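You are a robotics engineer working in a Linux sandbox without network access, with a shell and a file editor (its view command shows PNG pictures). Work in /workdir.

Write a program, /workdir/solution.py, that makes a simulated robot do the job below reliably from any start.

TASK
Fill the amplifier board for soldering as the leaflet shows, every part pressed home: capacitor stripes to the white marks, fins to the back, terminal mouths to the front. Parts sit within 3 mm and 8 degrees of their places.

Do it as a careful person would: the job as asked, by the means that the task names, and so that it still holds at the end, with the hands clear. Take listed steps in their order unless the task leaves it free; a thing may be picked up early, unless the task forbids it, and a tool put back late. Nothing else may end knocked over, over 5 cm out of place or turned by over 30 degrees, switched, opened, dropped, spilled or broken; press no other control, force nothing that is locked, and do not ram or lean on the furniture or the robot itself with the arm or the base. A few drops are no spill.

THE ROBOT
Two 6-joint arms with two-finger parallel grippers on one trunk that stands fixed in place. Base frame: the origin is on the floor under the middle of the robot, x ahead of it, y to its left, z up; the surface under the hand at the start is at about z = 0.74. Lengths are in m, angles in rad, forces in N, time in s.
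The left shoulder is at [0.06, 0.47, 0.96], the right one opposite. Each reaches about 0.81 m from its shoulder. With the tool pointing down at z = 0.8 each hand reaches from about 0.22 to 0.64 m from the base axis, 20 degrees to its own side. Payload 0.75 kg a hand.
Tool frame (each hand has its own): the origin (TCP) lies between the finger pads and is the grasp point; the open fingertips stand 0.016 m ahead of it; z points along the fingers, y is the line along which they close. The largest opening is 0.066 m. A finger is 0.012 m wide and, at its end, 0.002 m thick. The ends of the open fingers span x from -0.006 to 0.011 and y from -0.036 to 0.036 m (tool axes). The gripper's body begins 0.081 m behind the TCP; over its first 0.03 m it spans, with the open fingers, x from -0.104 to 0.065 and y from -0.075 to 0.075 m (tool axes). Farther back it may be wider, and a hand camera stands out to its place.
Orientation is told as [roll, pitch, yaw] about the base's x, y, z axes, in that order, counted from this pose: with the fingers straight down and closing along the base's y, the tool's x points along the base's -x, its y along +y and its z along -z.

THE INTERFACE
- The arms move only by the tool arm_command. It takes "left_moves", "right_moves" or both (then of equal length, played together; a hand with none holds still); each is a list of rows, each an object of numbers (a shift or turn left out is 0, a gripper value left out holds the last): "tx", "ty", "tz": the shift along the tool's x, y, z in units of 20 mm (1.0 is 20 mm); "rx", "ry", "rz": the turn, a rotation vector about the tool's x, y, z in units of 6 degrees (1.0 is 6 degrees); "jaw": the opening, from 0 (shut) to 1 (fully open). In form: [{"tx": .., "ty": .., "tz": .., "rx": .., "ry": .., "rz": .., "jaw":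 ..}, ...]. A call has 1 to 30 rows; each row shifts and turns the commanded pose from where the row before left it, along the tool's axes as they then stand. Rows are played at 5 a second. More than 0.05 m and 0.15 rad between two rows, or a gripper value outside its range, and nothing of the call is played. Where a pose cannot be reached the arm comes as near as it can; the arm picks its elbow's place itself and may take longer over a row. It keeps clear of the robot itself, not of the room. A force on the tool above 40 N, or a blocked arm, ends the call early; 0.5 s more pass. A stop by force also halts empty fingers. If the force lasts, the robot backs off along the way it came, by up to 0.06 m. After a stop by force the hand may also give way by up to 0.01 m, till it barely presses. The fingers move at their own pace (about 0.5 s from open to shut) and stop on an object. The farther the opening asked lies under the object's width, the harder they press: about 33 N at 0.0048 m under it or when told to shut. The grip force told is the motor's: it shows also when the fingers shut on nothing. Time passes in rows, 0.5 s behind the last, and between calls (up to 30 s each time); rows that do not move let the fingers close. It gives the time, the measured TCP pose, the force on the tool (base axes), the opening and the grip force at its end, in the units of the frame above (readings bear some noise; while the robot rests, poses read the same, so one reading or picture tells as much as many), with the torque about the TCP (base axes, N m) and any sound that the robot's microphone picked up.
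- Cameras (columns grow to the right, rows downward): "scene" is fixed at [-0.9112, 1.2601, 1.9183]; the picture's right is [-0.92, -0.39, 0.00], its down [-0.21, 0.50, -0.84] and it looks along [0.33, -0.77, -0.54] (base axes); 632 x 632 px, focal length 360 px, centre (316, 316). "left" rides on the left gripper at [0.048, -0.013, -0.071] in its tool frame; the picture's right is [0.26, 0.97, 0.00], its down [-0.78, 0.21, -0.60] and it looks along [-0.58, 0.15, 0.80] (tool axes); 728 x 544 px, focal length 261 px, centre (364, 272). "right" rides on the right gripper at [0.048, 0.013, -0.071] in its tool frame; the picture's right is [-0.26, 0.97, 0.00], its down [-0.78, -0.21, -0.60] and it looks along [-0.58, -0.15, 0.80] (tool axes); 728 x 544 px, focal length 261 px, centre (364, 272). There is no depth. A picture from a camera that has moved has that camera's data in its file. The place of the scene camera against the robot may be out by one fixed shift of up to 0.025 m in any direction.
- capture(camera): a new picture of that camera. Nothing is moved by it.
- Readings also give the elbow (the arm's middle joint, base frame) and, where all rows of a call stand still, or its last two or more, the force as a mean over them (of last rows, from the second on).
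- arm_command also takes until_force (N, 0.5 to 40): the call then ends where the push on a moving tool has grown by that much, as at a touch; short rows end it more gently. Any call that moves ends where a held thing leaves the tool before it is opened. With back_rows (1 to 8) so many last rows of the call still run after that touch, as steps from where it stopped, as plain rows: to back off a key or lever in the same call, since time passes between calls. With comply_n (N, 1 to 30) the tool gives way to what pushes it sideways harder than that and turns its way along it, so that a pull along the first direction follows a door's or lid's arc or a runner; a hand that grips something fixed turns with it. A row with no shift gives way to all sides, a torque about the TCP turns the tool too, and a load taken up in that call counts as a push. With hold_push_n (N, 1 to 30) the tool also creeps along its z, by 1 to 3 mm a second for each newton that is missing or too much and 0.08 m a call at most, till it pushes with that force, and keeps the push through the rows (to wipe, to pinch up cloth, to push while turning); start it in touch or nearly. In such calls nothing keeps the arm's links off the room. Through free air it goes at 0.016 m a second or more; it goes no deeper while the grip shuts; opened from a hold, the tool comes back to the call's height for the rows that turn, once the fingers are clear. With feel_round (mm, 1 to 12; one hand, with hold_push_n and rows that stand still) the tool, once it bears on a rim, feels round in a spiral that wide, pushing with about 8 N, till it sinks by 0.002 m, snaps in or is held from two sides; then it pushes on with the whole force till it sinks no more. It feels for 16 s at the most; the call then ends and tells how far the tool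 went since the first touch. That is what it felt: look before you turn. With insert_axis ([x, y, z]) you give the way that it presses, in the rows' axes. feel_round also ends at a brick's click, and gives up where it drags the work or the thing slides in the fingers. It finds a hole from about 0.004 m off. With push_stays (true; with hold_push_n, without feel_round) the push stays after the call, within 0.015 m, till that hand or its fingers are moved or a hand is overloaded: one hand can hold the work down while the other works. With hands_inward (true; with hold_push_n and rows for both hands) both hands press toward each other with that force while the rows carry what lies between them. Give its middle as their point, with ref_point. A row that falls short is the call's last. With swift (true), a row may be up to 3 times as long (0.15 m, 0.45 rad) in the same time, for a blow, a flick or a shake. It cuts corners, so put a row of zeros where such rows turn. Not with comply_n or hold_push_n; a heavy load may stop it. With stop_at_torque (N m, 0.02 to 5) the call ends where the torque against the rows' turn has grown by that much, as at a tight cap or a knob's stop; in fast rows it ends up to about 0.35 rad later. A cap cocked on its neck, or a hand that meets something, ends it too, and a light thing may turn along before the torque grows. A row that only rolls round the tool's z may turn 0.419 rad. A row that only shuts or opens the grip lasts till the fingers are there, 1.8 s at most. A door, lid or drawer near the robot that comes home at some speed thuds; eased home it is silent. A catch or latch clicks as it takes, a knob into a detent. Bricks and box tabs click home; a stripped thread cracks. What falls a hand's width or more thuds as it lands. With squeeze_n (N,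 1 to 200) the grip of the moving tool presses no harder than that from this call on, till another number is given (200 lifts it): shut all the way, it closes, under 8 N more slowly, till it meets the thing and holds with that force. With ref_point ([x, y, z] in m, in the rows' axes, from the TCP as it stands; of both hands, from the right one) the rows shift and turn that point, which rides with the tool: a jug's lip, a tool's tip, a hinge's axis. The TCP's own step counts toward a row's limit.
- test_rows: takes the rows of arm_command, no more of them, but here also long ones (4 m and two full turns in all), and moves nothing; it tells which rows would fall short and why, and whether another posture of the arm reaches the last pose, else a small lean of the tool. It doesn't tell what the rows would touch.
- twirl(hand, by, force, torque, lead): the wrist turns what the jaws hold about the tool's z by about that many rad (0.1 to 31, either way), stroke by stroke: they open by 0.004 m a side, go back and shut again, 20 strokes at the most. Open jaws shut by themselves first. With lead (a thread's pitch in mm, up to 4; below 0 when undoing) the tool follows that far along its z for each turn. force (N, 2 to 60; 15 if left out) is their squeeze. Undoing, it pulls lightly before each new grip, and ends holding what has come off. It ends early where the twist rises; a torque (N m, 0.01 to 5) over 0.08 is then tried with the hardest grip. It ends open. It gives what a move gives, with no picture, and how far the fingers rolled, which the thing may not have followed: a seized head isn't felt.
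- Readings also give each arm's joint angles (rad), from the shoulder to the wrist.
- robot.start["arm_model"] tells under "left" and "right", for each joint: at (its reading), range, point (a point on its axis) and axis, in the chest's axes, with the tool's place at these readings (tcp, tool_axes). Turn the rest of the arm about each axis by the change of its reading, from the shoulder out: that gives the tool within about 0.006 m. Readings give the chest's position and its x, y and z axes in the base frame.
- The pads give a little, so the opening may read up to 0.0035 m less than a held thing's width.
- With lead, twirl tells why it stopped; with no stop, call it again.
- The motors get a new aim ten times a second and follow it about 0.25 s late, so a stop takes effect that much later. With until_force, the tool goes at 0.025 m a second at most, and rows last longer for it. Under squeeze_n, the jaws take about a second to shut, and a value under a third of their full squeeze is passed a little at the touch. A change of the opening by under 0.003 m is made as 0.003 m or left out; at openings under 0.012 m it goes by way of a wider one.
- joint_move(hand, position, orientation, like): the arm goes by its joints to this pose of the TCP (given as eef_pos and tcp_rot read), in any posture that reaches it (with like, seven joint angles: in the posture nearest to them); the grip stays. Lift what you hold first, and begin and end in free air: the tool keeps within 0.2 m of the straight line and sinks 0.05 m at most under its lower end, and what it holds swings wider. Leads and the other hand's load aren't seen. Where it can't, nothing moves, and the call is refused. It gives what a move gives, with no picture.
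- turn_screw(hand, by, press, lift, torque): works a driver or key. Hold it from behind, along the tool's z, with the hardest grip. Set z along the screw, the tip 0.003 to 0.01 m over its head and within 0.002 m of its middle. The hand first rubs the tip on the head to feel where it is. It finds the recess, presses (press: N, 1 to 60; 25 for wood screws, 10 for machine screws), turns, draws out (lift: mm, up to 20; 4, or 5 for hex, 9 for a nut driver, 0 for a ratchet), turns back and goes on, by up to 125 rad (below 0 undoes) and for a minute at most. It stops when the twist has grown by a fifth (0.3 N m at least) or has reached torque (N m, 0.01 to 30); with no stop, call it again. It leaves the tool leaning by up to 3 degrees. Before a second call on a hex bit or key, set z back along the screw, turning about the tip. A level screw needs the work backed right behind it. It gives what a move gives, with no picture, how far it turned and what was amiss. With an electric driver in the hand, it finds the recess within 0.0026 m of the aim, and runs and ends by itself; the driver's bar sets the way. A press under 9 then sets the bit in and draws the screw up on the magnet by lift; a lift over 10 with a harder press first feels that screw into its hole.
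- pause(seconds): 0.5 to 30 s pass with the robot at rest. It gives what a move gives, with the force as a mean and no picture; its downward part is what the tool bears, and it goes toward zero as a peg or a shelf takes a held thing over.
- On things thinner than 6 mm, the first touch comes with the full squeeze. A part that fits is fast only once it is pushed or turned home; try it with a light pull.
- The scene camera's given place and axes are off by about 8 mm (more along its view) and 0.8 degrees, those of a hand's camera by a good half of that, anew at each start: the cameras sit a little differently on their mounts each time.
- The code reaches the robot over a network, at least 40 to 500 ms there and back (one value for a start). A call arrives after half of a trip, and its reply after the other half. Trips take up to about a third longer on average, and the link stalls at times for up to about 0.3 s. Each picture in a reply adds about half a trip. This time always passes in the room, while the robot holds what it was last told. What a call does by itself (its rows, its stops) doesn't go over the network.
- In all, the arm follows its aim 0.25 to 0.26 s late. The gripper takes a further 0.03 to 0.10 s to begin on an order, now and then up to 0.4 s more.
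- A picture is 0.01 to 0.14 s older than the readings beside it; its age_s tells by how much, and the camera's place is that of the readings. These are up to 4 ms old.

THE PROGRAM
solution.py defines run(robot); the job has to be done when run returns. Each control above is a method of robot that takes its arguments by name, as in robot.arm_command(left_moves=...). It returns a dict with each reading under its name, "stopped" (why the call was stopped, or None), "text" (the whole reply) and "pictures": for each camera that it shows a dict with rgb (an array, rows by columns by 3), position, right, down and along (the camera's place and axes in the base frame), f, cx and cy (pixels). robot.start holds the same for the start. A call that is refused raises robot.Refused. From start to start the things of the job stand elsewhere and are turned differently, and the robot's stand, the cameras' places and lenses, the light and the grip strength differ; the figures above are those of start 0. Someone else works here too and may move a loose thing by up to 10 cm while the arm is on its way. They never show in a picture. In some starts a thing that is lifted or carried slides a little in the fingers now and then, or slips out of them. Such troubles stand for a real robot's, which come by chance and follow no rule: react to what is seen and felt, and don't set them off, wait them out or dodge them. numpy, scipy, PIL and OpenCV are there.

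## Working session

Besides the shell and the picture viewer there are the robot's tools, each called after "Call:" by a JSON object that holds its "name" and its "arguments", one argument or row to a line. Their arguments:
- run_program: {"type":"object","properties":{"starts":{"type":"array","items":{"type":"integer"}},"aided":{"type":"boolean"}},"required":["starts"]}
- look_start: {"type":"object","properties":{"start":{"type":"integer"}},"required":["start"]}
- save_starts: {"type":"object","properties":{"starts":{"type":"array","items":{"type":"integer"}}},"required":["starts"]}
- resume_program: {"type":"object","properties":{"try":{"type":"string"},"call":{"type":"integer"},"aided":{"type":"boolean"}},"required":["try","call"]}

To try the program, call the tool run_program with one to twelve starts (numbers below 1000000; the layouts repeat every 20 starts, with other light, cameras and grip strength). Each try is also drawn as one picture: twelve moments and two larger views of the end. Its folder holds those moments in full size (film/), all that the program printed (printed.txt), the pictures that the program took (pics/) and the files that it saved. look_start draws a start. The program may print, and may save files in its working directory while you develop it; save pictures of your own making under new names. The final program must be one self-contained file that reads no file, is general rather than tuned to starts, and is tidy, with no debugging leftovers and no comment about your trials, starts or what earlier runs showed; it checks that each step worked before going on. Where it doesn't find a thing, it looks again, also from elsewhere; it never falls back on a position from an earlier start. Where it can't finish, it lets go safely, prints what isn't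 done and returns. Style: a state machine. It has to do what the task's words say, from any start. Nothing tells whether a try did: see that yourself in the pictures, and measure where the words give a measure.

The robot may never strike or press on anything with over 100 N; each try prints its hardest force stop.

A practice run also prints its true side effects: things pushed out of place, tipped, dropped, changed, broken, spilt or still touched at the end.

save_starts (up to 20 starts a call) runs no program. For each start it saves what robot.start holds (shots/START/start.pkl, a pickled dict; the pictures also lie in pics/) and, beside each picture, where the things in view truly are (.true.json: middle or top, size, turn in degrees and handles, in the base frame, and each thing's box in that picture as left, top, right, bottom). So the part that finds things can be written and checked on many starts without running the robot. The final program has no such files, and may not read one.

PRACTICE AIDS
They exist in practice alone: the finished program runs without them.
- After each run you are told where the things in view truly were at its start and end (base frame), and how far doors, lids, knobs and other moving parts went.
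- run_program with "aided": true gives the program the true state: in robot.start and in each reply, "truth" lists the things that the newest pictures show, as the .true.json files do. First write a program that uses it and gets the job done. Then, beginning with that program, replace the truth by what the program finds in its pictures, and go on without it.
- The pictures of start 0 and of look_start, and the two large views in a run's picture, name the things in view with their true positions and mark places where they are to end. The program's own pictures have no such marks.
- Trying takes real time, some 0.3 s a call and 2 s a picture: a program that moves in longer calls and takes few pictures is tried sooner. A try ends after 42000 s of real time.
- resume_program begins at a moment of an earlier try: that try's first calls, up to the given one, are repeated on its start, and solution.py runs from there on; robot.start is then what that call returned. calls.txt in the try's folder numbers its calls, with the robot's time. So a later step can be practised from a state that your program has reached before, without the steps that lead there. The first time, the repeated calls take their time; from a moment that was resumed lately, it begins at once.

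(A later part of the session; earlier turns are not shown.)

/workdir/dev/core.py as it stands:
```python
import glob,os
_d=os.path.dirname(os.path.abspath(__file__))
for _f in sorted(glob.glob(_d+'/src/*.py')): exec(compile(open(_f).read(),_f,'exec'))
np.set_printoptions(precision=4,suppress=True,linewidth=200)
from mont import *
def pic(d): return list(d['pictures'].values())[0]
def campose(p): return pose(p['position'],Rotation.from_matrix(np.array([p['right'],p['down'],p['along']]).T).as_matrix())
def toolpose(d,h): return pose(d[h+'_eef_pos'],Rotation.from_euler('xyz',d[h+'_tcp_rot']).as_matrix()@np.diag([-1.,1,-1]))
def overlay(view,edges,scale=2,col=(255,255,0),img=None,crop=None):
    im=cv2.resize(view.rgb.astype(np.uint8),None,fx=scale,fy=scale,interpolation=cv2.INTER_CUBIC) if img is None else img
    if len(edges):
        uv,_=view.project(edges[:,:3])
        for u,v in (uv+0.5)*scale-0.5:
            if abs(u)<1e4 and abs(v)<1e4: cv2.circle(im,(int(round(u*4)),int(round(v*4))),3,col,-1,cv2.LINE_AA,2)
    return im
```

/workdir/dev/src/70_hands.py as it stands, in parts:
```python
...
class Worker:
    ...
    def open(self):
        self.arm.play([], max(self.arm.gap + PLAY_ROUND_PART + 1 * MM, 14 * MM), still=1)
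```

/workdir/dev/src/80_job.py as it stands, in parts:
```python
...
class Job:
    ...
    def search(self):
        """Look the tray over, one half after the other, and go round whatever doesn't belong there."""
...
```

```bash
cd /workdir/dev && cat src/20_edges.py; cat dbg.py
```

```text
# ---------------------------------------------------------------- fitting shapes to pictures

STEP, LINE, ANY = 0, 1, 2      # an edge that is brighter inside, a thin bright line, any change of colour


class View:
    """A picture with the pose of its camera and a mask of the pixels that may be used."""

    def __init__(self, picture, camera):
        self.rgb = picture["rgb"].astype(np.float32)
        self.f = picture["f"]
        self.centre = np.array([picture["cx"], picture["cy"]]) - 0.5
        self.camera = camera
        self.free = np.ones(self.rgb.shape[:2], bool)
        self.fits = []

    def project(self, points):
        local = apply(inv(self.camera), points)
        depth = np.maximum(local[..., 2:], 1e-4)
        return self.centre + self.f * local[..., :2] / depth, local[..., 2]

    def usable(self, points, margin=3):
        pixels, depth = self.project(points)
        height, width = self.free.shape
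        inside = (depth > 0.01) & (pixels > margin).all(-1) & (pixels < (width - 1 - margin, height - 1 - margin)).all(-1)
        index = np.rint(pixels * inside[..., None]).astype(int)
        return inside & self.free[index[..., 1], index[..., 0]]

    def colours(self, pixels):
        grid = pixels.astype(np.float32).reshape(len(pixels), -1, 2)
        return cv2.remap(self.rgb, grid, None, cv2.INTER_LINEAR, borderMode=cv2.BORDER_REPLICATE).reshape(pixels.shape[:-1] + (3,))


def edge_points(points, along, inward, kind, mix=(1, 1, 1)):
    """Rows of: point, direction, inner side, colour mix that shows the edge, kind."""
    rows = np.empty((len(points), 13))
    rows[:, 0:3], rows[:, 3:6], rows[:, 6:9], rows[:, 9:12], rows[:, 12] = points, along, inward, unit(np.array(mix, float)), kind
    return rows


def segment(start, end, inward, kind, mix=(1, 1, 1), pitch=1.5 * MM):
    start, end = np.array(start, float), np.array(end, float)
    count = max(1, int(round(np.linalg.norm(end - start) / pitch)) - 1)
    share = (np.arange(count) + 1) / (count + 1)
    return edge_points(start + share[:, None] * (end - start), unit(end - start), inward, kind, mix)


def arc(centre, radius, kind, mix=(1, 1, 1), span=(0, 2 * np.pi), pitch=1.5 * MM):
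    count = max(4, int(radius * (span[1] - span[0]) / pitch))
    angle = span[0] + (np.arange(count) + 0.5) / count * (span[1] - span[0])
    outward = np.c_[np.cos(angle), np.sin(angle), np.zeros(count)]
    return edge_points(centre + radius * outward, np.cross(EZ, outward), -outward, kind, mix)


def rectangle(centre, size, kind, mix=(1, 1, 1), pitch=1.5 * MM):
    a, b = EX * size[0] / 2, EY * size[1] / 2
    return np.vstack([segment(centre + p - q, centre + p + q, -unit(p), kind, mix, pitch)
                      for p, q in ((a, b), (-a, b), (b, a), (-b, a))])


def carried(frame, edges):
    result = edges.copy()
    result[:, 0:3] = apply(frame, edges[:, 0:3])
    result[:, 3:6] = edges[:, 3:6] @ frame[:3, :3].T
    result[:, 6:9] = edges[:, 6:9] @ frame[:3, :3].T
    return result


class Box:
    """An upright box between two corners."""

    def __init__(self, low, high):
        self.low, self.high = np.minimum(low, high) * MM, np.maximum(low, high) * MM
        self.height, self.reach = self.high[2], np.abs([self.low, self.high]).max()
        self.corners = np.array(list(product(*zip(self.low, self.high))))

    def distance(self, points):
        beyond = np.maximum(self.low - points, points - self.high)
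        return np.linalg.norm(np.maximum(beyond, 0), axis=1) + np.minimum(beyond.max(1), 0)

    def hides(self, eye, points, grow):
        ray = points - eye
        ray = np.where(np.abs(ray) < 1e-9, 1e-9, ray)
        a, b = (self.low - grow - eye) / ray, (self.high + grow - eye) / ray
        near, far = np.minimum(a, b).max(1), np.maximum(a, b).min(1)
        return (near < far) & (near < 1) & (far > 0)

    def edges(self, eye, kind=ANY, mix=(1, 1, 1), creases=True, pitch=1.5 * MM):
        rows, corner = [np.empty((0, 13))], (self.low, self.high)
        for along in range(3):
            i, j = (along + 1) % 3, (along + 2) % 3
            for si, sj in ((0, 0), (0, 1), (1, 0), (1, 1)):
                start = self.low.copy()
                start[i], start[j] = corner[si][i], corner[sj][j]
                end = start.copy()
                end[along] = self.high[along]
                facing = int((eye[i] > start[i]) == si) + int((eye[j] > start[j]) == sj)
                inward = np.eye(3)[i] * (1 - 2 * si) + np.eye(3)[j] * (1 - 2 * sj)
                if facing == 1:
                    rows.append(segment(start, end, inward, kind, mix, pitch))
                elif facing == 2 and creases:
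                    rows.append(segment(start, end, np.eye(3)[i] * (1 - 2 * si) - np.eye(3)[j] * (1 - 2 * sj), ANY, pitch=pitch))
        return np.vstack(rows)


class Rod:
    """An upright cylinder."""

    def __init__(self, radius, bottom, top, x=0.0, y=0.0):
        self.radius, self.bottom, self.top, self.axis = radius * MM, bottom * MM, top * MM, np.array([x, y, 0.0]) * MM
        self.height, self.reach = self.top, max(self.radius + np.abs(self.axis).max(), self.top, -self.bottom)

    def distance(self, points):
        beyond = np.c_[np.hypot(*(points - self.axis)[:, :2].T) - self.radius, np.maximum(self.bottom - points[:, 2], points[:, 2] - self.top)]
        return np.linalg.norm(np.maximum(beyond, 0), axis=1) + np.minimum(beyond.max(1), 0)

    def hides(self, eye, points, grow):
        ray, start = points - eye, eye - self.axis
        a, b = (ray[:, :2] ** 2).sum(1) + 1e-12, ray[:, :2] @ start[:2]
        root = b * b - a * (start[:2] @ start[:2] - max(self.radius + grow, 0) ** 2)
        half = np.sqrt(np.maximum(root, 0))
        rise = np.where(np.abs(ray[:, 2]) < 1e-9, 1e-9, ray[:, 2])
        p, q = (self.bottom - grow - eye[2]) / rise, (self.top + grow - eye[2]) / rise
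        near, far = np.maximum((-b - half) / a, np.minimum(p, q)), np.minimum((half - b) / a, np.maximum(p, q))
        return (root > 0) & (near < far) & (near < 1) & (far > 0)

    def edges(self, eye, kind=ANY, mix=(1, 1, 1), creases=True, pitch=1.5 * MM):
        toward = eye - self.axis
        facing = np.arctan2(toward[1], toward[0])
        half = np.arccos(min(1.0, self.radius / np.linalg.norm(toward[:2])))
        near, far = (facing - half, facing + half), (facing + half, facing - half + 2 * np.pi)
        rows = []
        for side in near:
            outward = np.array([np.cos(side), np.sin(side), 0])
            foot = self.axis + self.radius * outward
            rows.append(segment(foot + self.bottom * EZ, foot + self.top * EZ, -outward, kind, mix, pitch))
        for height, up in ((self.top, 1), (self.bottom, -1)):
            centre = self.axis + height * EZ
            if (eye[2] - height) * up > 0:
                rows.append(arc(centre, self.radius, kind, mix, far, pitch))
                if creases:
                    rows.append(arc(centre, self.radius, ANY, span=near, pitch=pitch))
            else:
                rim = arc(centre, self.radius, kind, mix, near, pitch)
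                rim[:, 6:9] = -up * EZ
                rows.append(rim)
        return np.vstack(rows)


class Roll:
    """A cylinder that lies along y at some height."""

    def __init__(self, radius, start, end, height):
        self.rod, self.frame = Rod(radius, start, end), pose(height * MM * EZ, rot(-EX * np.pi / 2))
        self.back, self.height, self.reach = inv(self.frame), (height + radius) * MM, max(height + radius, end, -start) * MM

    def distance(self, points):
        return self.rod.distance(apply(self.back, points))

    def hides(self, eye, points, grow):
        return self.rod.hides(apply(self.back, eye), apply(self.back, points), grow)

    def edges(self, eye, **style):
        return carried(self.frame, self.rod.edges(apply(self.back, eye), **style))


def unhidden(eye, points, bodies, grow):
    """Which points the eye sees past the bodies, which are pairs of a pose and a list of solids."""
    seen = np.ones(len(points), bool)
    for frame, solids in bodies:
        back = inv(frame)
        local_eye, local = apply(back, eye), apply(back, points)
        for solid in solids:
            seen &= ~solid.hides(local_eye, local, grow)
    return seen


class Profiles:
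    """How strongly the picture shows each edge point's kind of edge, along the normal through that point."""
    FINE = 0.5      # pixels from one sample to the next

    def __init__(self, view, edges, pivot, reach, thin=2.5):
        pixels, depth = view.project(edges[:, 0:3])
        tangent = unit(view.project(edges[:, 0:3] + 1e-4 * edges[:, 3:6])[0] - pixels)
        normal = np.c_[-tangent[:, 1], tangent[:, 0]]
        inner = view.project(edges[:, 0:3] + 1e-4 * edges[:, 6:9])[0] - pixels
        normal *= np.where((inner * normal).sum(1) < 0, -1, 1)[:, None]
        cell = np.c_[np.floor(pixels / thin), np.abs(normal[:, 0]) > 0.7]
        self.index = keep = np.sort(np.unique(cell, axis=0, return_index=True)[1])
        edges, pixels, depth, tangent, normal = edges[keep], pixels[keep], depth[keep], tangent[keep], normal[keep]
        self.edges, self.pixels, self.normal = edges, pixels, normal

        slope = np.c_[normal, -(normal * (pixels - view.centre)).sum(1) / view.f] * (view.f / depth)[:, None]
        slope = slope @ view.camera[:3, :3].T
        self.jacobian = np.c_[slope, np.cross(edges[:, 0:3] - pivot, slope)]

        self.half = int(reach / self.FINE)
        offsets = np.arange(-self.half - 8, self.half + 9) * self.FINE
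        line = pixels[:, None] + offsets[None, :, None] * normal[:, None]
        colour = sum(view.colours(line + side * tangent[:, None]) for side in (-1, 0, 1)) / 3
        gain = 130 / (40 + ndimage.maximum_filter1d(ndimage.uniform_filter1d(colour.max(2), 5, axis=1), 13, axis=1))
        mixed = (colour * edges[:, None, 9:12]).sum(2)
        step = 2 * ndimage.gaussian_filter1d(mixed, 1.6, axis=1, order=1)
        ridge = -5 * ndimage.gaussian_filter1d(mixed, 1.8, axis=1, order=2)
        change = 2 * np.linalg.norm(ndimage.gaussian_filter1d(colour, 1.6, axis=1, order=1), axis=2)
        kind = edges[:, 12:13]
        self.raw = np.where(kind == STEP, step, np.where(kind == LINE, ridge, change))[:, 8:-8]
        level = np.maximum(self.raw, 0) * np.minimum(gain[:, 8:-8], 1.5)
        self.strength = level ** 2 / (level ** 2 + 6.0 ** 2)
        middle = self.raw[:, 1:-1]
        self.peak = np.pad((middle > self.raw[:, :-2]) & (middle >= self.raw[:, 2:]), ((0, 0), (1, 1)))
        self.peak &= self.raw > 0.45 * ndimage.maximum_filter1d(self.raw, 9, axis=1)

    def score(self, steps, blur):
        """For each step of the shape, how well its edges then lie on edges of the picture."""
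        peaks = self.strength * self.peak
        field = np.minimum(ndimage.gaussian_filter1d(peaks, blur / self.FINE, axis=1, mode="constant") * 2.5 * blur / self.FINE, 1)
        field = np.pad(field - field.mean(1, keepdims=True), ((0, 0), (1, 1))).astype(np.float32)
        index = np.rint((self.jacobian / self.FINE).astype(np.float32) @ steps.T.astype(np.float32)).astype(np.int32)
        return np.take_along_axis(field, np.clip(index + self.half + 1, 0, 2 * self.half + 2), axis=1).sum(0)

    def match(self, step, width):
        """The offset of the edge that each point belongs to, and its weight."""
        expected = self.jacobian @ step
        offsets = np.arange(-self.half, self.half + 1) * self.FINE
        merit = self.strength * self.peak / (1 + ((offsets - expected[:, None]) / width) ** 2) ** 2
        best = np.clip(merit.argmax(1), 1, 2 * self.half - 1)
        rows = np.arange(len(best))
        a, b, c = (self.raw[rows, best + k] for k in (-1, 0, 1))
        found = offsets[best] + self.FINE * np.clip(0.5 * (a - c) / np.minimum(a - 2 * b + c, -1e-6), -0.5, 0.5)
        return found, self.strength[rows, best] * self.peak[rows, best] / (1 + ((found - expected) / width) ** 2) ** 2


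class Fit:
    """A pose fitted to pictures, its covariance, the number of edge points in view, and the share of them that agree."""
    CHANCE = 0.3

    def __init__(self, frame, covariance, count=0, agreement=0.0):
        self.frame, self.covariance, self.count, self.agreement = frame, covariance, count, agreement
        self.evidence = count * (agreement - self.CHANCE)


def fit_pose(views, outline, prior, covariance, noise=0.6, start=None):
    """Fit a shape's pose. outline(view, frame) gives the edge points that the view would show of it."""
    random = np.random.default_rng(0)
    information = np.linalg.inv(covariance)
    frame = prior if start is None else start
    for stage, reach in enumerate((None, 7, 4, 3)):
        sets = [(view, outline(view, frame)) for view in views]
        sets = [(view, edges) for view, edges in sets if len(edges) > 3]
        if not sets:
            return Fit(prior, covariance)
        step, scatter = np.zeros(6), np.linalg.cholesky(covariance)
        if stage == 0:
            reach = max(np.percentile(np.linalg.norm(Profiles(view, edges[::5], frame[:3, 3], 1).jacobian @ scatter, axis=1), 70)
                        for view, edges in sets) * 3
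            reach = float(np.clip(reach, 5, 45))
        profiles = [Profiles(view, edges, frame[:3, 3], reach, 2.5 if stage else 4.0) for view, edges in sets]
        offset = difference(frame, prior)
        if stage == 0:
            step = search(profiles, scatter, information, offset, reach, random)
        for width in ((2.5, 1.5, 1.0, 1.0), (1.5, 1.0, 0.8), (1.0, 0.7, 0.7), (0.7, 0.7))[stage]:
            normal, pull, weights = information.copy(), -information @ offset, []
            for each in profiles:
                found, weight = each.match(step, width)
                normal += each.jacobian.T @ (each.jacobian * weight[:, None]) / noise ** 2
                pull += each.jacobian.T @ (found * weight) / noise ** 2
                weights.append(weight)
            step = np.linalg.solve(normal, pull)
        frame = nudged(frame, step)
        weights = np.concatenate(weights)
        result = Fit(frame, np.linalg.inv(normal), len(weights), weights.mean())
    return result


def search(profiles, scatter, information, offset, reach, random):
    """The best of many random steps, drawn ever closer around the best ones so far."""
    steps = np.vstack([np.zeros(6), random.standard_normal((1500, 6)) @ scatter.T])
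    blur = reach / 7
    while True:
        merit = sum(each.score(steps, max(blur, 1.0)) for each in profiles)
        merit -= np.einsum("ij,jk,ik->i", steps + offset, information, steps + offset) * 0.5
        best = steps[np.argsort(-merit)[:25]]
        if blur < 0.8:
            return best[0]
        blur *= 0.65
        shape = np.linalg.cholesky(0.3 * np.cov(best.T) + scatter @ scatter.T * (0.5 * blur / reach) ** 2)
        steps = np.vstack([best, np.repeat(best, 30, axis=0) + random.standard_normal((750, 6)) @ shape.T])




# ---- development hooks
import pickle, time, os
np.set_printoptions(precision=1,suppress=True,linewidth=200)
class D: views=[]; calls=[]; truth=None; n=0; job=None; state=''; t0=time.time(); log=open('log.txt','w'); fits=[]
def say(*a): print(*a,file=D.log,flush=True)
class Rec:
    def __init__(s,robot): s.r=robot; s.start=robot.start; s.Refused=robot.Refused
    def __getattr__(s,k):
        def f(**kw):
            rep=getattr(s.r,k)(**kw); D.n+=1
            if rep.get('truth'): D.truth=rep['truth']
            extra=[l for l in rep['text'].split('\n') if 'out of reach' in l or not l.startswith(('left','right','chest','t:','taken','stops so far'))]
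            if extra and extra!=['heard: snap']: say('     !',D.n,extra)
            D.calls.append((k,kw,{a:b for a,b in rep.items() if a not in('pictures','truth','text')}))
            return rep
        return f
def gdesc(T):
    R=T[:3,:3]; return 'hd %.0f ln %.0f h %.0f'%(np.degrees(np.arctan2(-R[0,1],R[1,1])),np.degrees(np.arcsin(R[2,0]*-1)),apply(T,Hand.PAD)[2]*1e3)
def wd(T): R=T[:3,:3]; return 'h%.0f l%.0f s%.0f'%(np.degrees(np.arctan2(-R[0,1],R[1,1])),np.degrees(np.arcsin(-R[2,0])),np.degrees(np.arcsin(R[2,1])))
_ff=find_fallen
def find_fallen(scene,views,kind,point):
    F=_ff(scene,views,kind,point); T=inv(scene.tray.frame)
    say('   find',kind.name,apply(T,point)*1e3,'v%d-%d'%(len(D.views)-len(views),len(D.views)-1),None if F is None else (apply(T@F,kind.middle)*1e3,round(np.degrees(np.arccos(F[2,2]))),max(D.fits)),truth(Part(kind,scene.tray,pose(point))))
    return F
def truth(part):
    c=apply(part.where,mm(0,0,10)); T=[t for t in (D.truth or []) if part.kind.name.split()[-1] in t['name'] and (part.kind.name.split()[-1]!='capacitor' or part.kind.name in t['name'])]
    if not T: return ''
    t=min(T,key=lambda t:np.linalg.norm(t['centre']-c)); return t['centre'][:2],t['yaw'],t['tilt'],t['foot_top_z'][0]
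def wrap(cls,name):
    def deco(g):
        f=getattr(cls,name); setattr(cls,name,lambda s,*a,**k:g(f,s,*a,**k))
    return deco
for _st in State:
    if _st is State.DONE: continue
    def _g(f,s,_n=_st.name):
        D.state=_n; D.job=s; n=D.n
        try: r=f(s)
        except Trouble as t: say('  TROUBLE',_n,t,'call',D.n); raise
        if _n=='CHOOSE' and r is State.APPROACH:
            e=s.errand; say('%s %s %s %s %s -> %s call %d t %.0f'%(e.part.kind.name,s.place.seats[0][:2,3]*1e3,e.part.relative[:2,3]*1e3,e.arm.name,'FALLEN '+wd(e.part.where@e.grip.tool)+' / '+wd(e.goal@e.grip.tool)+' bed'*int(e.seat[2,2]<.5) if e.part.fallen else gdesc(e.grip.tool),'board' if e.fixture is s.scene.board else e.seat[:2,3]*1e3,D.n,time.time()-D.t0))
        if _n=='STOCK': say('stock',len(s.scene.parts),D.n,round(time.time()-D.t0),' '.join('%s%.0f,%.0f%s'%(p.kind.name[:4],*(p.relative[:2,3]*1e3),'f'*int(p.relative[0,0]<0)) for p in s.scene.parts if p.holder is s.scene.tray))
        if _n in('SEARCH','PUSH','INSPECT','EXAMINE','RECOVER','LAY_DOWN'): say('  ',_n,'->',r.name,D.n,'home',sum(p.home for p in s.places))
        if _n in('RELEASE','STOCK','FINISH','RECOVER','SEARCH'): save()
        if _n=='CHOOSE' and D.n>globals().get('CUT',1900): say('CUT'); return State.FINISH
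        if _n=='PRESS' and r is State.RELEASE and not s.place.home: say('   released unsnapped')
        if _n=='RELEASE' and globals().get('LIMIT') and sum(p.home for p in s.places)>=LIMIT: return State.FINISH
        return r
    wrap(Job,_st.name.lower())(_g)
def save(): pickle.dump((D.views,D.calls),open('x.pkl','wb'))
def snap_parts(sc): return [(p.kind.name,p.where,isinstance(p.holder,Arm)) for p in sc.parts]
@wrap(Scene,'look')
def _(f,s,arm,fingers=False):
    c=inv(s.board.frame)@arm.tool; v=f(s,arm,fingers); D.moved=(apply(inv(s.board.frame)@arm.tool,Hand.PAD)-apply(c,Hand.PAD))*1e3; D.fits=[]
    D.look='v%d %s mv %.1f'%(len(D.views),'/'.join('%.2f'%x.agreement for x in v.fits),np.linalg.norm(D.moved))
    D.views.append(dict(tag=D.state,camera=v.camera,gap=arm.gap,tool=arm.tool,f=v.f,hand=arm.name,truth=D.truth,n=D.n,board=s.board.frame,tray=s.tray.frame,parts=snap_parts(s),mount=arm.mount))
    if D.state in('SURVEY','STOCK') and (np.linalg.norm(D.moved)>3 or v.fits[-1].agreement<.5): say('   ',D.look,D.moved)
    return v
@wrap(Scene,'fit_part')
def _(f,s,*a,**k):
    r=f(s,*a,**k); D.fits.append('%.2f'%r.agreement); return r
def _seen(name):
    def g(f,s,*a,**k):
        part=a[0] if name=='spot' else s.held; F=part.relative
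        try: return f(s,*a,**k)
        finally:
            d=difference(part.relative,F); D.views[-1]['parts']=snap_parts(s.scene)
            say('   %-5s'%D.state[:5].lower(),D.look,'fit','/'.join(D.fits),d[:3]*1e3,d[3:]/DEG,'gap %.1f'%(s.arm.gap*1e3),truth(part))
    wrap(Worker,name)(g)
_seen('spot'); _seen('check_held')
@wrap(Worker,'land')
def _(f,s,tool,point,height,leeway):
    n=D.n; go=s.go; ms=[]
    def g(goal,stride=20*MM,learn=True):
        go(goal,stride,learn)
        if stride==4*MM: ms.append('%.1f'%(np.hypot(*s.miss(tool,point)[:2])*1e3))
    s.go=g
    try: f(s,tool,point,height,leeway)
    finally: del s.go; say('     land',s.miss(tool,point)*1e3,'calls',D.n-n,'/'.join(ms))
@wrap(Worker,'sink')
def _(f,s,goal):
    r=f(s,goal); say('     sink',s.miss(goal@inv(s.held.relative),Hand.PAD)*1e3); return r
@wrap(Worker,'pressing')
def _(f,s,tool,point,forces,drag,feet=None):
    ahead=unit(np.cross(tool[:3,1],EZ)); B=np.array([ahead,np.cross(EZ,ahead),EZ]); out=[]
    try:
        for force,h in f(s,tool,point,forces,drag,feet):
            out.append('%d:%.1f,%.1f,%.1f(%d)%s'%(force,*(B@s.miss(tool,point)*1e3),s.arm.force[2],'S'*s.arm.snapped())); yield force,h
    finally: say('     %s'%('inse' if feet is not None else 'push '+gdesc(D.job.errand.grip.tool)),*out)
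def run(robot):
    try: Job(Rec(robot)).run()
    finally: save(); print('calls',D.n,'time',round(time.time()-D.t0))
```

```bash
cd /workdir/dev && ls ../runs | tail -12; grep -n "v1[23][0-9] \|v37[0-9] " ../runs/028_start225*/log.txt | cut -c1-170 | head -50; cat off.py pr.py
```

```text
027_start214
027_start215
027_start216
027_start217
028_start220
028_start221
028_start222
028_start223
028_start224
028_start225
028_start226
028_start227
130:   inser v120 0.77/0.85 mv 0.2 fit 0.63/0.65 [-0.  -0.   0.1] [-0.1  0.  -0. ] gap 16.3 ([0.538, -0.04], -88.0, 0, 0.801)
133:   press v121 0.77/0.79 mv 0.7 fit 0.59/0.58/0.59/0.59/0.58/0.58/0.31/0.34/0.58/0.59/0.32/0.31 [-4.2  0.2  0.3] [ -0.9 -12.6   0.7] gap 16.3 ([0.534, -0.04], -90.0, 1
142:   carry v122 0.40/0.79 mv 1.8 fit 0.38/0.20/0.73/0.73/0.74/0.73/0.37/0.37/0.73/0.73/0.18/0.17 [-3.8  0.1  3.1] [  0.1 -16.2  -0. ] gap 16.4 ([0.493, 0.328], 14.0, 74
145:   carry v123 0.00/0.81 mv 1.0 fit 0.69/0.66 [0.1 0.  0.1] [-0.  -0.1 -0.1] gap 16.4 ([0.492, 0.331], -101.0, 2, 0.804)
146:   set_d v124 0.14/0.79 mv 0.4 fit 0.69/0.69 [ 0.  0. -0.] [-0.1  0.   0. ] gap 16.4 ([0.491, 0.329], -102.0, 2, 0.779)
149:   relea v125 0.16/0.70 mv 0.7 fit 0.17/0.18/0.11 [0. 0. 0.] [0. 0. 0.] gap 25.5 ([0.488, 0.335], -112.0, 27, 0.757)
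150:   relea v126 0.00/0.82 mv 0.3 fit 0.15/0.16/0.15 [0. 0. 0.] [0. 0. 0.] gap 65.5 ([0.488, 0.335], -112.0, 27, 0.757)
151:   relea v127 0.00/0.78 mv 0.5 fit 0.18/0.22/0.25 [0. 0. 0.] [0. 0. 0.] gap 65.5 ([0.488, 0.335], -112.0, 27, 0.757)
152:   relea v128 0.00/0.82 mv 0.4 fit 0.11/0.13/0.21 [0. 0. 0.] [0. 0. 0.] gap 65.5 ([0.488, 0.335], -112.0, 27, 0.757)
203:   set_d v370 0.27/0.64 mv 0.5 fit 0.53/0.51/0.60/0.59/0.56/0.58/0.54/0.56/0.59/0.59/0.48/0.48 [ 0. -0.  0.] [0.4 0.1 0.3] gap 12.8 ([0.56, 0.256], -91.0, 2, 0.773)
206:   relea v371 0.32/0.71 mv 0.4 fit 0.69 [ 0.8 -0.5  0. ] [ 0.  -0.6 -0.5] gap 21.8 ([0.566, 0.255], -89.0, 0, 0.758)
208:   appro v372 0.19/0.74 mv 1.1 fit 0.74 [ 0.2 -0.1  0.1] [-0.4 -0.1  0.3] gap 32.8 ([0.566, 0.255], -89.0, 0, 0.758)
209:   grasp v373 0.13/0.75 mv 0.3 fit 0.65/0.65 [-0.8  0.3  0.2] [ 0.4 -0.8 -0.2] gap 15.7 ([0.567, 0.254], -89.0, 2, 0.803)
210:   carry v374 0.71/0.08 mv 2.0 fit 0.70/0.75 [-0.  0.  0.] [-0.1 -0.3  0. ] gap 15.7 ([0.572, 0.0], -89.0, 2, 0.822)
211:   inser v375 0.51/0.08 mv 0.8 fit 0.69/0.64 [-0.  0.  0.] [-0.1 -0.   0.1] gap 15.7 ([0.576, 0.0], -89.0, 1, 0.803)
214:   press v376 0.35/0.10 mv 0.5 fit 0.67/0.68/0.76/0.68/0.68/0.69/0.74/0.69/0.67/0.68/0.67/0.67 [-0.2  0.1 -0.2] [-0.2  0.4 -0.1] gap 15.7 ([0.578, 0.002], -89.0, 1, 0
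215:   inser v377 0.51/0.10 mv 0.7 fit 0.73/0.63 [-0.1  0.   0.4] [0.2 1.  0. ] gap 15.7 ([0.577, 0.001], -88.0, 1, 0.806)
218:   press v378 0.32/0.10 mv 0.5 fit 0.68/0.70/0.68/0.70/0.65/0.66/0.69/0.73/0.72/0.72/0.72/0.73 [ 0.1  0.  -0.4] [-0.2  1.7 -0.2] gap 15.7 ([0.577, 0.002], -88.0, 1, 0
219:   inser v379 0.37/0.09 mv 0.6 fit 0.70/0.74 [-0.1 -0.  -0. ] [ 0.  -1.1  0.2] gap 15.7 ([0.576, 0.001], -88.0, 1, 0.804)
from xv import *
class Fx:
    def __init__(s,shape,frame): s.shape,s.frame,s.rough,s.lost=shape,frame,frame,False
WORLD=Fx(None,np.eye(4))
def scene_of(d):
    sc=Scene.__new__(Scene); sc.tray,sc.board=Fx(Tray,d['tray']),Fx(Board,d['board']); sc.parts=[]; sc.held=None
    for n,F,h in d['parts']:
        p=Part(KINDS[n],WORLD,F,SURE); sc.parts.append(p)
        if h: sc.held=p
    return sc
def view_of(d):
    v=mkview(d); mask=np.zeros(v.free.shape,np.uint8)
    for f in Hand.fingers(d['gap']): cv2.fillConvexPoly(mask,cv2.convexHull(np.clip(v.project(apply(d['tool'],f))[0],-3000,3000).astype(np.int32)),1)
    v.free=cv2.dilate(mask,np.ones((7,7),np.uint8))==0
    return v
def truth_of(d,kind,P):
    k=kind.name.split()[-1]; T=[t for t in d['truth'] or [] if k in t['name'] and (k!='capacitor' or kind.name in t['name'])]
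    return min(T,key=lambda t:np.linalg.norm(t['centre']-P)) if T else None
def tilt(F): return np.degrees(np.arccos(np.clip(F[2,2],-1,1)))
from off import *
class Rob: pass
def full(r,i):
    V,C=loadx(r); rob=Rob(); rob.start=pickle.load(open('/workdir/shots/%d/start.pkl'%(int(r[-3:])%20),'rb')); sc=scene_of(V[i]); sc.calibration=Calibration(); sc.arms=[Arm(rob,n,sc.calibration) for n in('left','right')]
    return sc,V
def wd(T): R=T[:3,:3]; return 'h%.0f l%.0f s%.0f'%(np.degrees(np.arctan2(-R[0,1],R[1,1])),np.degrees(np.arcsin(-R[2,0])),np.degrees(np.arcsin(R[2,1])))
if __name__=='__main__':
    sc,V=full('028_start220',80); F=find_fallen(sc,[view_of(V[i]) for i in range(75,81)],RECTIFIER,apply(sc.tray.frame,mm(-30,240,8)))
    p=Part(RECTIFIER,WORLD,F,SURE,True); sc.parts.append(p); pl=Rescuer(sc,p); T=sc.tray.frame
    takes=pl.options(fallen_grips(p.kind,F[2,:3]),[F]); print(len(takes),[(round(c),wd(F@g.tool),g.width) for c,a,g,_ in takes[:3]])
    c,arm,g,_=takes[0]
    for b in pl.free_beds(g):
        c=pl.cost(arm,g,T@b)
        if c<np.inf: print((b[:3,3]*1e3).astype(int),round(c),[bool(pl.righting(T@b,x)) for x in(45,60,80,200)])
```

```bash
cd /workdir/dev && cat src/30_things.py
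```

```text
# ---------------------------------------------------------------- the things of the job (sizes in mm)

BENCH = 0.74
WHITE, DARK = (1, 0.3, 1), (-1, -1, -1)
GREEN, BLUE, PINK = range(3)
FINE = 0.8 * MM
PIN_LENGTH = 7 * MM
HALF_TURN = pose(axes=rot(np.pi * EZ))


def mm(*values):
    return np.array(values, float) * MM


def skin(corners, pitch):
    """Points spread over the hull of some corners."""
    points = []
    for a, b, c in corners[ConvexHull(corners).simplices]:
        count = int(np.ceil(2 * np.linalg.norm([a - b, b - c, c - a], axis=1).max() / pitch))
        points += [a + (b - a) * i / count + (c - a) * j / count for i in range(count + 1) for j in range(count + 1 - i)]
    points = np.vstack([corners, points])
    return points[np.unique(np.floor(points / pitch), axis=0, return_index=True)[1]]


def patch(centre, u, v, mix):
    """The rim of a rectangle with the half sides u and v."""
    return np.vstack([segment(centre + p - q, centre + p + q, -unit(p), STEP, mix, FINE) for p, q in ((u, v), (-u, v), (v, u), (-v, u))])


class Kind:
    """A kind of part. Its frame lies at its seat, between the pins, with the axes that it has on the finished board.

    marks are pairs of a surface's normal and edges on that surface; a polar part fits only one way round.
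    feet are the points that touch first; from there it has depth to go. top is where the fingertips press it home.
    holds tell how the fingers may close on it: the hand's heading in degrees, the middle, the width, a cost, and the push it bears.
    leeway is how far beside its seat it may land; landings are the aims of one try after another, across and along the closing line.
    """

    def __init__(self, name, pins, solids, marks=(), polar=True, holds=None, top=0.0, looks=None, firmness=26):
        self.name, self.pins, self.solids, self.marks, self.polar = name, mm(*pins), solids, marks, polar
        self.looks = looks or solids
        self.wires = [Rod(0.68, -6.3, 0.8, y=y) for y in pins]
        body = solids[0]
        self.round = isinstance(body, Rod)
        self.height = max(solid.height for solid in solids)
        if holds is None and self.round:
            holds = [(heading, (0, 0), 2 * body.radius / MM, 0, firmness) for heading in range(0, 180, 10)]
        elif holds is None:
            depth, width = (body.high - body.low)[:2] / MM
            holds = [(0, (0, 0), width, 3, firmness), (90, (0, 0), depth, 0, firmness)]
        self.holds = holds
        if pins:
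            self.feet, self.depth, self.leeway = np.outer(self.pins, EY) - PIN_LENGTH * EZ, PIN_LENGTH, mm(0.7, 0.7)
            self.landings = mm((0, 0), (0, 0), (1, 0), (-1, 0), (0, 1), (0, -1))
        else:
            self.feet, self.depth, self.leeway = mm((0, 15, 0), (0, -15, 0)), 3.5 * MM, mm(1.2, 0.6)
            self.landings = mm((0.8, 0), (-0.8, 0), (1.3, 0), (-1.3, 0), (0.4, 0), (-0.4, 0))
        rim = np.vstack([solid.edges(10 * np.array(eye))[:, 0:3] for solid in solids for eye in ((1, 1, 1), (-1, -1, -1))])
        self.skin = skin(np.vstack([rim] + [self.feet]), 4 * MM)
        low = self.skin[(self.skin[:, 2] > 0) & (self.skin[:, 2] < 15 * MM)]
        self.core = 0.7 * low + 0.3 * low.mean(0)
        inner = np.random.default_rng(0).uniform(self.skin.min(0), self.skin.max(0), (1000, 3))
        self.flesh = inner[np.any([solid.distance(inner) < 0 for solid in solids], axis=0)][:200]
        self.middle = (rim.min(0) + rim.max(0)) / 2
        self.top = mm(top, 0, 0) + self.height * EZ

    def outline(self, eye):
        """The edges that an eye in the part's frame sees."""
        rows = [solid.edges(eye, pitch=FINE, creases=not (self.round and self.polar)) for solid in self.looks]
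        rows += [sides[np.abs(sides[:, 5]) > 0.5] for sides in (wire.edges(eye, pitch=FINE) for wire in self.wires)]
        rows += [edges for normal, edges in self.marks if unit(eye - edges[0, 0:3]) @ normal > 0.33]
        rows = np.vstack(rows)
        return rows[unhidden(eye, rows[:, 0:3], [(np.eye(4), self.looks)], -0.4 * MM)]


def capacitor(name, pitch, radius, height, lid):
    top, stripe, bright = mm(0, 0, height + 0.05), 33 * DEG, (1, 1, 0.5)
    marks = [(EZ, arc(top, lid * MM, STEP, bright, (np.pi / 2 + 0.7, 2.5 * np.pi - 0.7), FINE))]
    for side in (-1, 1):
        outward = np.array([side * np.sin(stripe), np.cos(stripe), 0])
        inward, spoke = side * np.cross(EZ, outward), unit(np.array([1.0, side, 0])) * 0.87 * lid * MM
        marks += [(EZ, segment(top + outward * lid * MM, top + outward * (radius - 0.6) * MM, inward, STEP, bright, FINE)),
                  (outward, segment((outward * radius + 2 * EZ) * MM, (outward * radius + (height - 1) * EZ) * MM, inward, STEP, bright, FINE)),
                  (EZ, segment(top - spoke, top + spoke, np.cross(EZ, spoke), LINE, DARK, FINE))]
    return Kind(name, (pitch / 2, -pitch / 2), [Rod(radius - 0.1, 0.4, height - 0.0005 * height ** 2)], marks)


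def block(depth, width, height):
    return Box((-depth / 2, -width / 2, 0), (depth / 2, width / 2, height))


def winding(radius, bottom, top):
    """The marks where a coil's copper meets its dark flanges."""
    marks = []
    for angle in np.arange(0, 360, 15) * DEG:
        for height, inward in ((bottom, EZ), (top, -EZ)):
            edges = arc(height * MM * EZ, radius * MM, STEP, (1, 0.2, -0.6), (angle - 7.5 * DEG, angle + 7.5 * DEG), FINE)
            edges[:, 6:9] = inward
            marks.append((rot(angle * EZ) @ EX, edges))
    return marks


FUSE = Kind("fuse", (), [Roll(4.95, 9.6, 18.8, 5), Roll(4.95, -18.8, -9.6, 5), Roll(4.75, -9.6, 9.6, 5)], polar=False, holds=[(90, (0, 0), 9.5, 0, 22)])
TERMINAL = Kind("terminal block", (5, -5), [block(12.7, 19.5, 18.7)],
                [(EZ, arc(mm(0, y, 19.8), 2.75 * MM, STEP, (1, 0.7, 0), pitch=FINE)) for y in (5, -5)]
                + [(-EX, patch(mm(-6.35, y, 6), mm(0, 3.2, 0), mm(0, 0, 3.6), (0, -0.3, -1))) for y in (5, -5)])
RELAY = Kind("relay", (11, -4, -11), [block(12.5, 28.6, 25)], [(EZ, patch(mm(0, 11.4, 25.15), mm(5, 0, 0), mm(0, 1.5, 0), DARK))])
RECTIFIER = Kind("rectifier", (12.5, 2.5, -5, -12.5), [Box((-2.8, -15, 0), (2.8, 11, 20.9)), Box((-2.8, 11, 0), (2.8, 15, 17))],
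                 holds=[(90, (0, 0), 5.6, 0, 26), (0, (0, 0), 30, 25, 26)])
COIL = Kind("coil", (6, -6), [Rod(8.85, 0, 21.1)], winding(8.85, 3.7, 17.9), polar=False, firmness=18)
RESISTOR = Kind("resistor", (4.5, -4.5), [block(9.85, 13.85, 26)], polar=False,
                holds=[(0, (0, 0), 13.85, 3, 26), (90, (0, 0), 9.85, 0, 26)] + [(side * 35.5, (0, 0), 16.95, 75, 14) for side in (-1, 1)])
SLIM = capacitor("slim capacitor", 5.5, 6.5, 24, 4.25)
MEDIUM = capacitor("medium capacitor", 7.5, 9, 32.1, 5.9)
BIG = capacitor("big capacitor", 10, 15, 42.1, 9.95)
PACKAGE = Box((-2.5, -7.65, 0), (2.3, 7.65, 21.7))
TRANSISTOR = Kind("transistor", (5.5, 0, -5.5), [Box((2.3, -11.9, 0), (13.6, 11.9, 31.85)), PACKAGE],
                  [(-EX, carried(pose(mm(-3.7, 0, 16), rot(-np.pi / 2 * EY)), arc(np.zeros(3), 2.8 * MM, STEP, pitch=FINE)))], top=6,
                  holds=[(0, (4.5, 0), 23.8, 3, 26), (90, (5.55, 0), 16.1, 0, 26)] + [(side * 41, (6.6, -side), 25.3, 15, 22) for side in (-1, 1)],
                  looks=[PACKAGE, Box((2.3, -11.9, 0), (4.8, 11.9, 31.85))] + [Box((4.8, y - 0.85, 0), (13.6, y + 0.85, 31.85)) for y in np.linspace(-11.1, 11.1, 5)])
PINNED = (TERMINAL, RELAY, RECTIFIER, COIL, RESISTOR, SLIM, MEDIUM, TRANSISTOR, BIG)

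# The leaflet's steps, each with its places on the amplifier board.
LEAFLET = (
    ((FUSE, -43, 113), (FUSE, -43, 62)),
    ((TERMINAL, -43, -82), (TERMINAL, -43, -117)),
    ((RELAY, 43, -112), (RECTIFIER, 0, 110)),
    ((COIL, 0, -108), (COIL, -43, -47)),
    ((RESISTOR, 0, -3), (RESISTOR, 0, 28), (RESISTOR, 0, -34), (RESISTOR, 0, -65)),
    ((SLIM, 0, 62), (SLIM, -43, -15)),
    ((MEDIUM, 43, 23), (MEDIUM, -43, 18)),
    ((TRANSISTOR, 41, -20), (TRANSISTOR, 41, -64)),
    ((BIG, 43, 66), (BIG, 43, 113)),
)
FUSE_SEAT = mm(0, 0.25, 4.5)     # where a fuse lies in its clips, from the middle of their print


def print_of(kind, centre):
    """The white print and the holes of one place."""
    boxes = {FUSE: (17.7, 45.7), TERMINAL: (15.6, 22.5), RELAY: (15.7, 31.6), RECTIFIER: (8.6, 32.5), RESISTOR: (12.6, 16.6)}
    rings = {COIL: 10.75, SLIM: 8.25, MEDIUM: 10.75, BIG: 16.75}
    halved = kind.round and kind.polar
    if kind in boxes:
        rows = [rectangle(centre, mm(*boxes[kind]), LINE, WHITE)]
    elif halved:
        radius = rings[kind] * MM
        rows = [arc(centre, radius, LINE, WHITE, (np.pi + 0.1, 2 * np.pi - 0.1)), arc(centre, radius + 0.4 * MM, STEP, WHITE, (0, np.pi))]
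        rows += [segment(centre + side * radius * EX, centre + side * mm(2.5, 0, 0), EY, STEP, WHITE) for side in (-1, 1)]
    elif kind.round:
        rows = [arc(centre, rings[kind] * MM, LINE, WHITE)]
    else:
        rows = [rectangle(centre + mm(9.05, 0, 0), mm(10.2, 27.5), STEP, WHITE), segment(centre + mm(-4.3, -13.3, 0), centre + mm(-4.3, 13.3, 0), EX, LINE, WHITE)]
        rows += [segment(centre + mm(-4.3, y, 0), centre + mm(3.9, y, 0), EY, LINE, WHITE) for y in (-13.3, 13.3)]
    for y in kind.pins:
        rows.append(arc(centre + y * EY, 0.9 * MM, STEP, DARK))
        if y < 0 or not halved:
            rows.append(arc(centre + y * EY, 2.4 * MM, STEP, WHITE, pitch=2.5 * MM))
    return np.vstack(rows)


class Board:
    """The amplifier board in its holder; the frame lies on its top, on the middle row."""
    LEVEL = BENCH + 51.8 * MM
    PATCHES = ((GREEN, (-90, -165), (90, 165), -1), (GREEN, (-65, -140), (65, 140), 1))
    plate, face, shadow = (Box((-64, -140, low), (66, 140, high)) for low, high in ((-6, -0.6), (0, 0), (-40, -6)))
    holder = [Box((-49, -160, -40), (51.5, 160, -34.5))] + [Box((-39.5, side * 134.5, -35), (42, side * 156, 4)) for side in (-1, 1)]
    clips = [Box((-50.5, y + side * 9.8, 0), (-35.5, y + side * 21.5, 14.5)) for _, _, y in LEAFLET[0] for side in (-1, 1)]
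    solids = [plate] + holder + clips
    places = [print_of(kind, mm(x, y, 0)) for step in LEAFLET for kind, x, y in step]
    prints = [rows[:, 0:3] for rows in places]
    edges = np.vstack(places + [segment(mm(65.8, -138, 0), mm(65.8, 138, 0), -EX, STEP, (0, 1, -1), 4 * MM)])

    @classmethod
    def outline(cls, eye):
        return cls.edges


class Tray:
    """The blue job board with its slotted strips and the fuses' cradles; the frame lies on the middle of its top."""
    LEVEL = BENCH + 12 * MM
    SIZE = mm(309, 798.6)
    ROWS, SLOT, TOP = (-75, 0, 75), (185, 375), 12.5
    CRADLES, CRADLE_SEAT = ((-105, 45), (-105, -45)), 6.4
    LEDGE = -156.2      # a transistor lands there with its pins past the front edge, and can stand on its heat sink
    FRONT = -155.0      # where the pins touch that edge
    PATCHES = ((BLUE, (-185, -430), (185, 430), -0.5), (BLUE, (-155, -400), (155, 400), 0.3), (PINK, (-155, -400), (155, 400), -1),
               *((PINK, (x - 15, side * 280 - 95), (x + 15, side * 280 + 95), 3) for x in ROWS for side in (-1, 1)))
    strips = [Box((x - 15, side * 185, 0), (x + 15, side * 375, 12.5)) for x in ROWS for side in (-1, 1)]
    posts = [Box((x + a * 5.5, y + b * 11.4, 0), (x + a * 10, y + b * 18.6, 11)) for x, y in CRADLES for a in (-1, 1) for b in (-1, 1)]
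    spots = [mm(x, side * y, 12.5) for x in ROWS for side in (-1, 1) for y in range(205, 356, 25)]
    slots = [Box((x - 1.4, side * 185, 12), (x + 1.4, side * 375, 12.5)) for x in ROWS for side in (-1, 1)]
    blocks = [Box((x - 11, y + side * 11, 0), (x + 11, y + side * 19, 11.5)) for x, y in CRADLES for side in (-1, 1)]
    plate, face = Box((-155, -400, -12), (155, 400, -0.6)), Box((-154, -399, 0), (154, 399, 0))
    apron = Box((-290, -500, -13), (168, 500, -12))
    solids = [plate] + strips + posts
    surroundings = [Box((-400, -900, -60), (400, 900, -12)), Box((200, -260, -12), (400, 260, 330))]       # the bench and the leaflet
    border = rectangle(np.zeros(3), SIZE - 12.4 * MM, LINE, (1, 1, 0), 5 * MM)
    prints = np.split(border[:, 0:3], np.flatnonzero(np.diff(border[:, 6:9], axis=0).any(1)) + 1)
    edges = np.vstack([rectangle(np.zeros(3), SIZE, STEP, (-1, 0, 1), 5 * MM), border]
                      + [segment(mm(x + a * 1.42, side * 186, 12.5), mm(x + a * 1.42, side * 374, 12.5), a * EX, STEP, (1, 0.5, 0.5), 3 * MM)
                         for x in ROWS for side in (-1, 1) for a in (-1, 1)])

    @classmethod
    def outline(cls, eye):
        return np.vstack([cls.edges] + [strip.edges(eye, STEP, (1, 0, -0.7), pitch=2.5 * MM) for strip in cls.strips])


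class Hand:
    """The gripper in its tool frame. A finger's y counts outward from half the opening."""
    OPENING, PAD, TIP = 66 * MM, mm(2.5, 0, 12), mm(5.5, 0, 17)
    FINGER = np.array([(-1.5, 0, 15.5), (6.5, 0.3, 17), (-1.5, 2, 15.5), (6.5, 2.2, 17), (-23.5, 6, -45), (-26, 7, -54), (-22, 7.5, -59), (17.6, 7.8, -59),
                       (25.2, 7.2, -52), (23.8, 6.4, -44.5), (16.6, 27.7, -58.4), (21.9, 21.1, -41.1), (25.2, 25.6, -44.9), (16.9, 21, -29),
                       (-16.9, 21, -29), (-24, 26, -50)]) * MM
    LINES = (((-1.35, -0.11, 14.8), (-23.3, 6.04, -45.3), (1, 0, -0.3)), ((7.6, 1.0, 16.8), (16.9, 21.0, -29.0), (-1, -0.5, -0.3)))
    FINGER_SKIN = np.vstack([FINGER[:4], skin(FINGER, 4 * MM)])
    BODY = np.vstack([skin(Box(*box).corners, 10 * MM) for box in (((-25, -77, -110), (25, 77, -74)), ((-105, -29, -146), (30, 29, -98)),
                                                                   ((-30, -30, -215), (32, 30, -146)))])
    CAMERA = skin(Box((-9, -9, -19), (9, 9, 0)).corners, 4 * MM)

    @classmethod
    def points(cls, mount, *gaps):
        """Points on the surface of the whole hand, with the fingers at each of these openings."""
        fingers = [(cls.FINGER_SKIN + gap / 2 * EY) * (1, side, 1) for gap in gaps for side in (-1, 1)]
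        return np.vstack(fingers + [cls.BODY, apply(mount, cls.CAMERA)])

    @classmethod
    def fingers(cls, gap):
        return [(cls.FINGER + gap / 2 * EY) * (1, side, 1) for side in (-1, 1)]

    @classmethod
    def outline(cls, gap):
        return np.vstack([segment((mm(*start) + gap / 2 * EY) * (1, side, 1), (mm(*end) + gap / 2 * EY) * (1, side, 1),
                                  np.multiply(inward, (1, side, 1)), STEP, DARK, MM) for start, end, inward in cls.LINES for side in (-1, 1)])
```

```bash
cd /workdir/dev && cat > nf.py <<'E'
import re,glob,collections
for f in sorted(glob.glob('/workdir/runs/02[3-8]_*/log.txt')):
    low=[];n=0
    for l in open(f):
        m=re.search(r'(\w*)\s+v(\d+) ([\d./]+) mv',l)
        if m:
            n+=1; a=float(m.group(3).split('/')[-1])
            if a<0.5: low.append('%s%s:%.2f'%(m.group(1)[:3],m.group(2),a))
    if low: print(f.split('/')[3],n,len(low),' '.join(low[:8]))
E
./py nf.py; cat xv.py; ls ../runs/028_start225/ ../runs/028_start225/pics | head -20; ls /workdir/data | head -30
```

```text
023_start11 285 151 gra88:0.40 95:0.07 102:0.07 109:0.06 116:0.05 123:0.06 130:0.06 car133:0.13
023_start4 340 3 car393:0.00 set394:0.00 rel395:0.00
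024_start0 215 3 car241:0.00 set242:0.00 rel243:0.00
024_start1 153 3 car224:0.00 set225:0.00 rel226:0.00
024_start10 149 1 set33:0.34
024_start12 196 4 set33:0.36 set42:0.40 set52:0.39 ins77:0.46
024_start17 163 3 set33:0.48 app161:0.39 gra162:0.40
024_start4 274 7 set45:0.44 car190:0.00 set191:0.00 rel192:0.00 ins266:0.23 car278:0.05 ins279:0.06
024_start5 222 1 ins236:0.21
025_start6 47 2 ins50:0.23 ins71:0.43
026_start201 101 5 car154:0.00 set155:0.00 rel156:0.00 app171:0.31 gra172:0.02
027_start213 102 2 app238:0.34 gra239:0.00
027_start214 89 1 gra201:0.41
027_start215 79 3 car189:0.00 set190:0.00 rel191:0.00
028_start220 168 11 set270:0.44 set271:0.47 car281:0.00 set282:0.00 app284:0.49 car310:0.48 set311:0.45 rel312:0.41
028_start221 197 5 car235:0.00 set236:0.00 rel237:0.00 app243:0.36 gra244:0.00
028_start222 246 10 app90:0.38 gra91:0.23 app174:0.26 gra175:0.25 set196:0.37 car524:0.43 set525:0.46 rel526:0.34
028_start224 184 3 car202:0.00 set203:0.00 rel204:0.00
028_start225 268 56 app67:0.30 app88:0.14 app89:0.14 app90:0.20 app91:0.14 app98:0.10 gra99:0.11 car100:0.07
028_start226 209 5 set301:0.46 set336:0.38 rel337:0.42 app338:0.42 gra339:0.00
028_start227 249 10 car387:0.06 ins388:0.07 pre389:0.09 ins390:0.12 app408:0.07 gra409:0.05 car415:0.14 ins416:0.08
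from core import *
import sys,glob,pickle
KINDS={k.name:k for k in(FUSE,)+PINNED}
def rundir(r): return '/workdir/runs/'+r
def loadx(r):
    V,C=pickle.load(open(rundir(r)+'/x.pkl','rb'))
    P=sorted((p for p in glob.glob(rundir(r)+'/pics/*.png') if '/000_' not in p),key=lambda p:int(p.split('/')[-1].split('_')[0]))
    caps=[i+1 for i,c in enumerate(C) if c[0]=='capture']
    for i,v in enumerate(V): v['path']=P[caps.index(v['n'])] if P else '/workdir/data/%s/%d.png'%(r,i)
    return V,C
def rgb(d): return np.array(Image.open(d['path']).convert('RGB'))
def mkview(d): return View(dict(rgb=rgb(d),f=d['f'],cx=364,cy=272),d['camera'])
def zoom(d,P=None,half=60,s=3.5,ov=True,g=0.7,board=False):
    v=mkview(d); P=apply(d['tool'],mm(0,0,15)) if P is None else P
    u,w=v.project(np.array(P))[0]; M=np.array([[-s,0,s*u+half*s],[0,-s,s*w+half*s]]); n=int(2*half*s)
    im=((cv2.warpAffine(rgb(d),M,(n,n),flags=cv2.INTER_CUBIC)/255)**g*255).astype(np.uint8)
    def dots(Q,c):
        for p in v.project(Q)[0]@M[:,:2].T+M[:,2]:
            if np.abs(p).max()<1e4: cv2.circle(im,(int(p[0]*4),int(p[1]*4)),4,c,-1,cv2.LINE_AA,2)
    if ov:
        for name,F,held in d['parts']:
            if np.linalg.norm(F[:3,3]-P)>0.07: continue
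            k=KINDS[name]; dots(apply(F,k.outline(apply(inv(F),v.camera[:3,3]))[::3,:3]),(255,255,0))
            dots(apply(F,np.array([[0,y,-PIN_LENGTH] for y in k.pins]).reshape(-1,3)),(255,0,0))
    if board:
        for b in Board.solids[3:]: dots(apply(d['board'],b.edges(apply(inv(d['board']),v.camera[:3,3]))[:,:3]),(0,255,255))
    return im
if __name__=='__main__':
    V,_=loadx(sys.argv[1]); sel=eval(sys.argv[2]) if len(sys.argv)>2 else range(len(V)); kw=eval('dict(%s)'%(sys.argv[3] if len(sys.argv)>3 else ''))
    cols=kw.pop('cols',4); mont([('%d %s'%(i,V[i]['tag']),zoom(V[i],**kw)) for i in sel],cols=cols,rot=False)
../runs/028_start225/:
calls.txt
film
film.png
log.txt
pics
printed.txt
solution.py
x.pkl

../runs/028_start225/pics:
000_left.json
000_left.png
000_right.json
000_right.png
000_scene.json
000_scene.png
004_left.json
004_left.png
006_left.json
027_start210
027_start211
027_start212
027_start213
027_start214
027_start215
027_start216
027_start217
028_start220
028_start221
028_start222
028_start223
028_start224
028_start225
028_start226
028_start227
```

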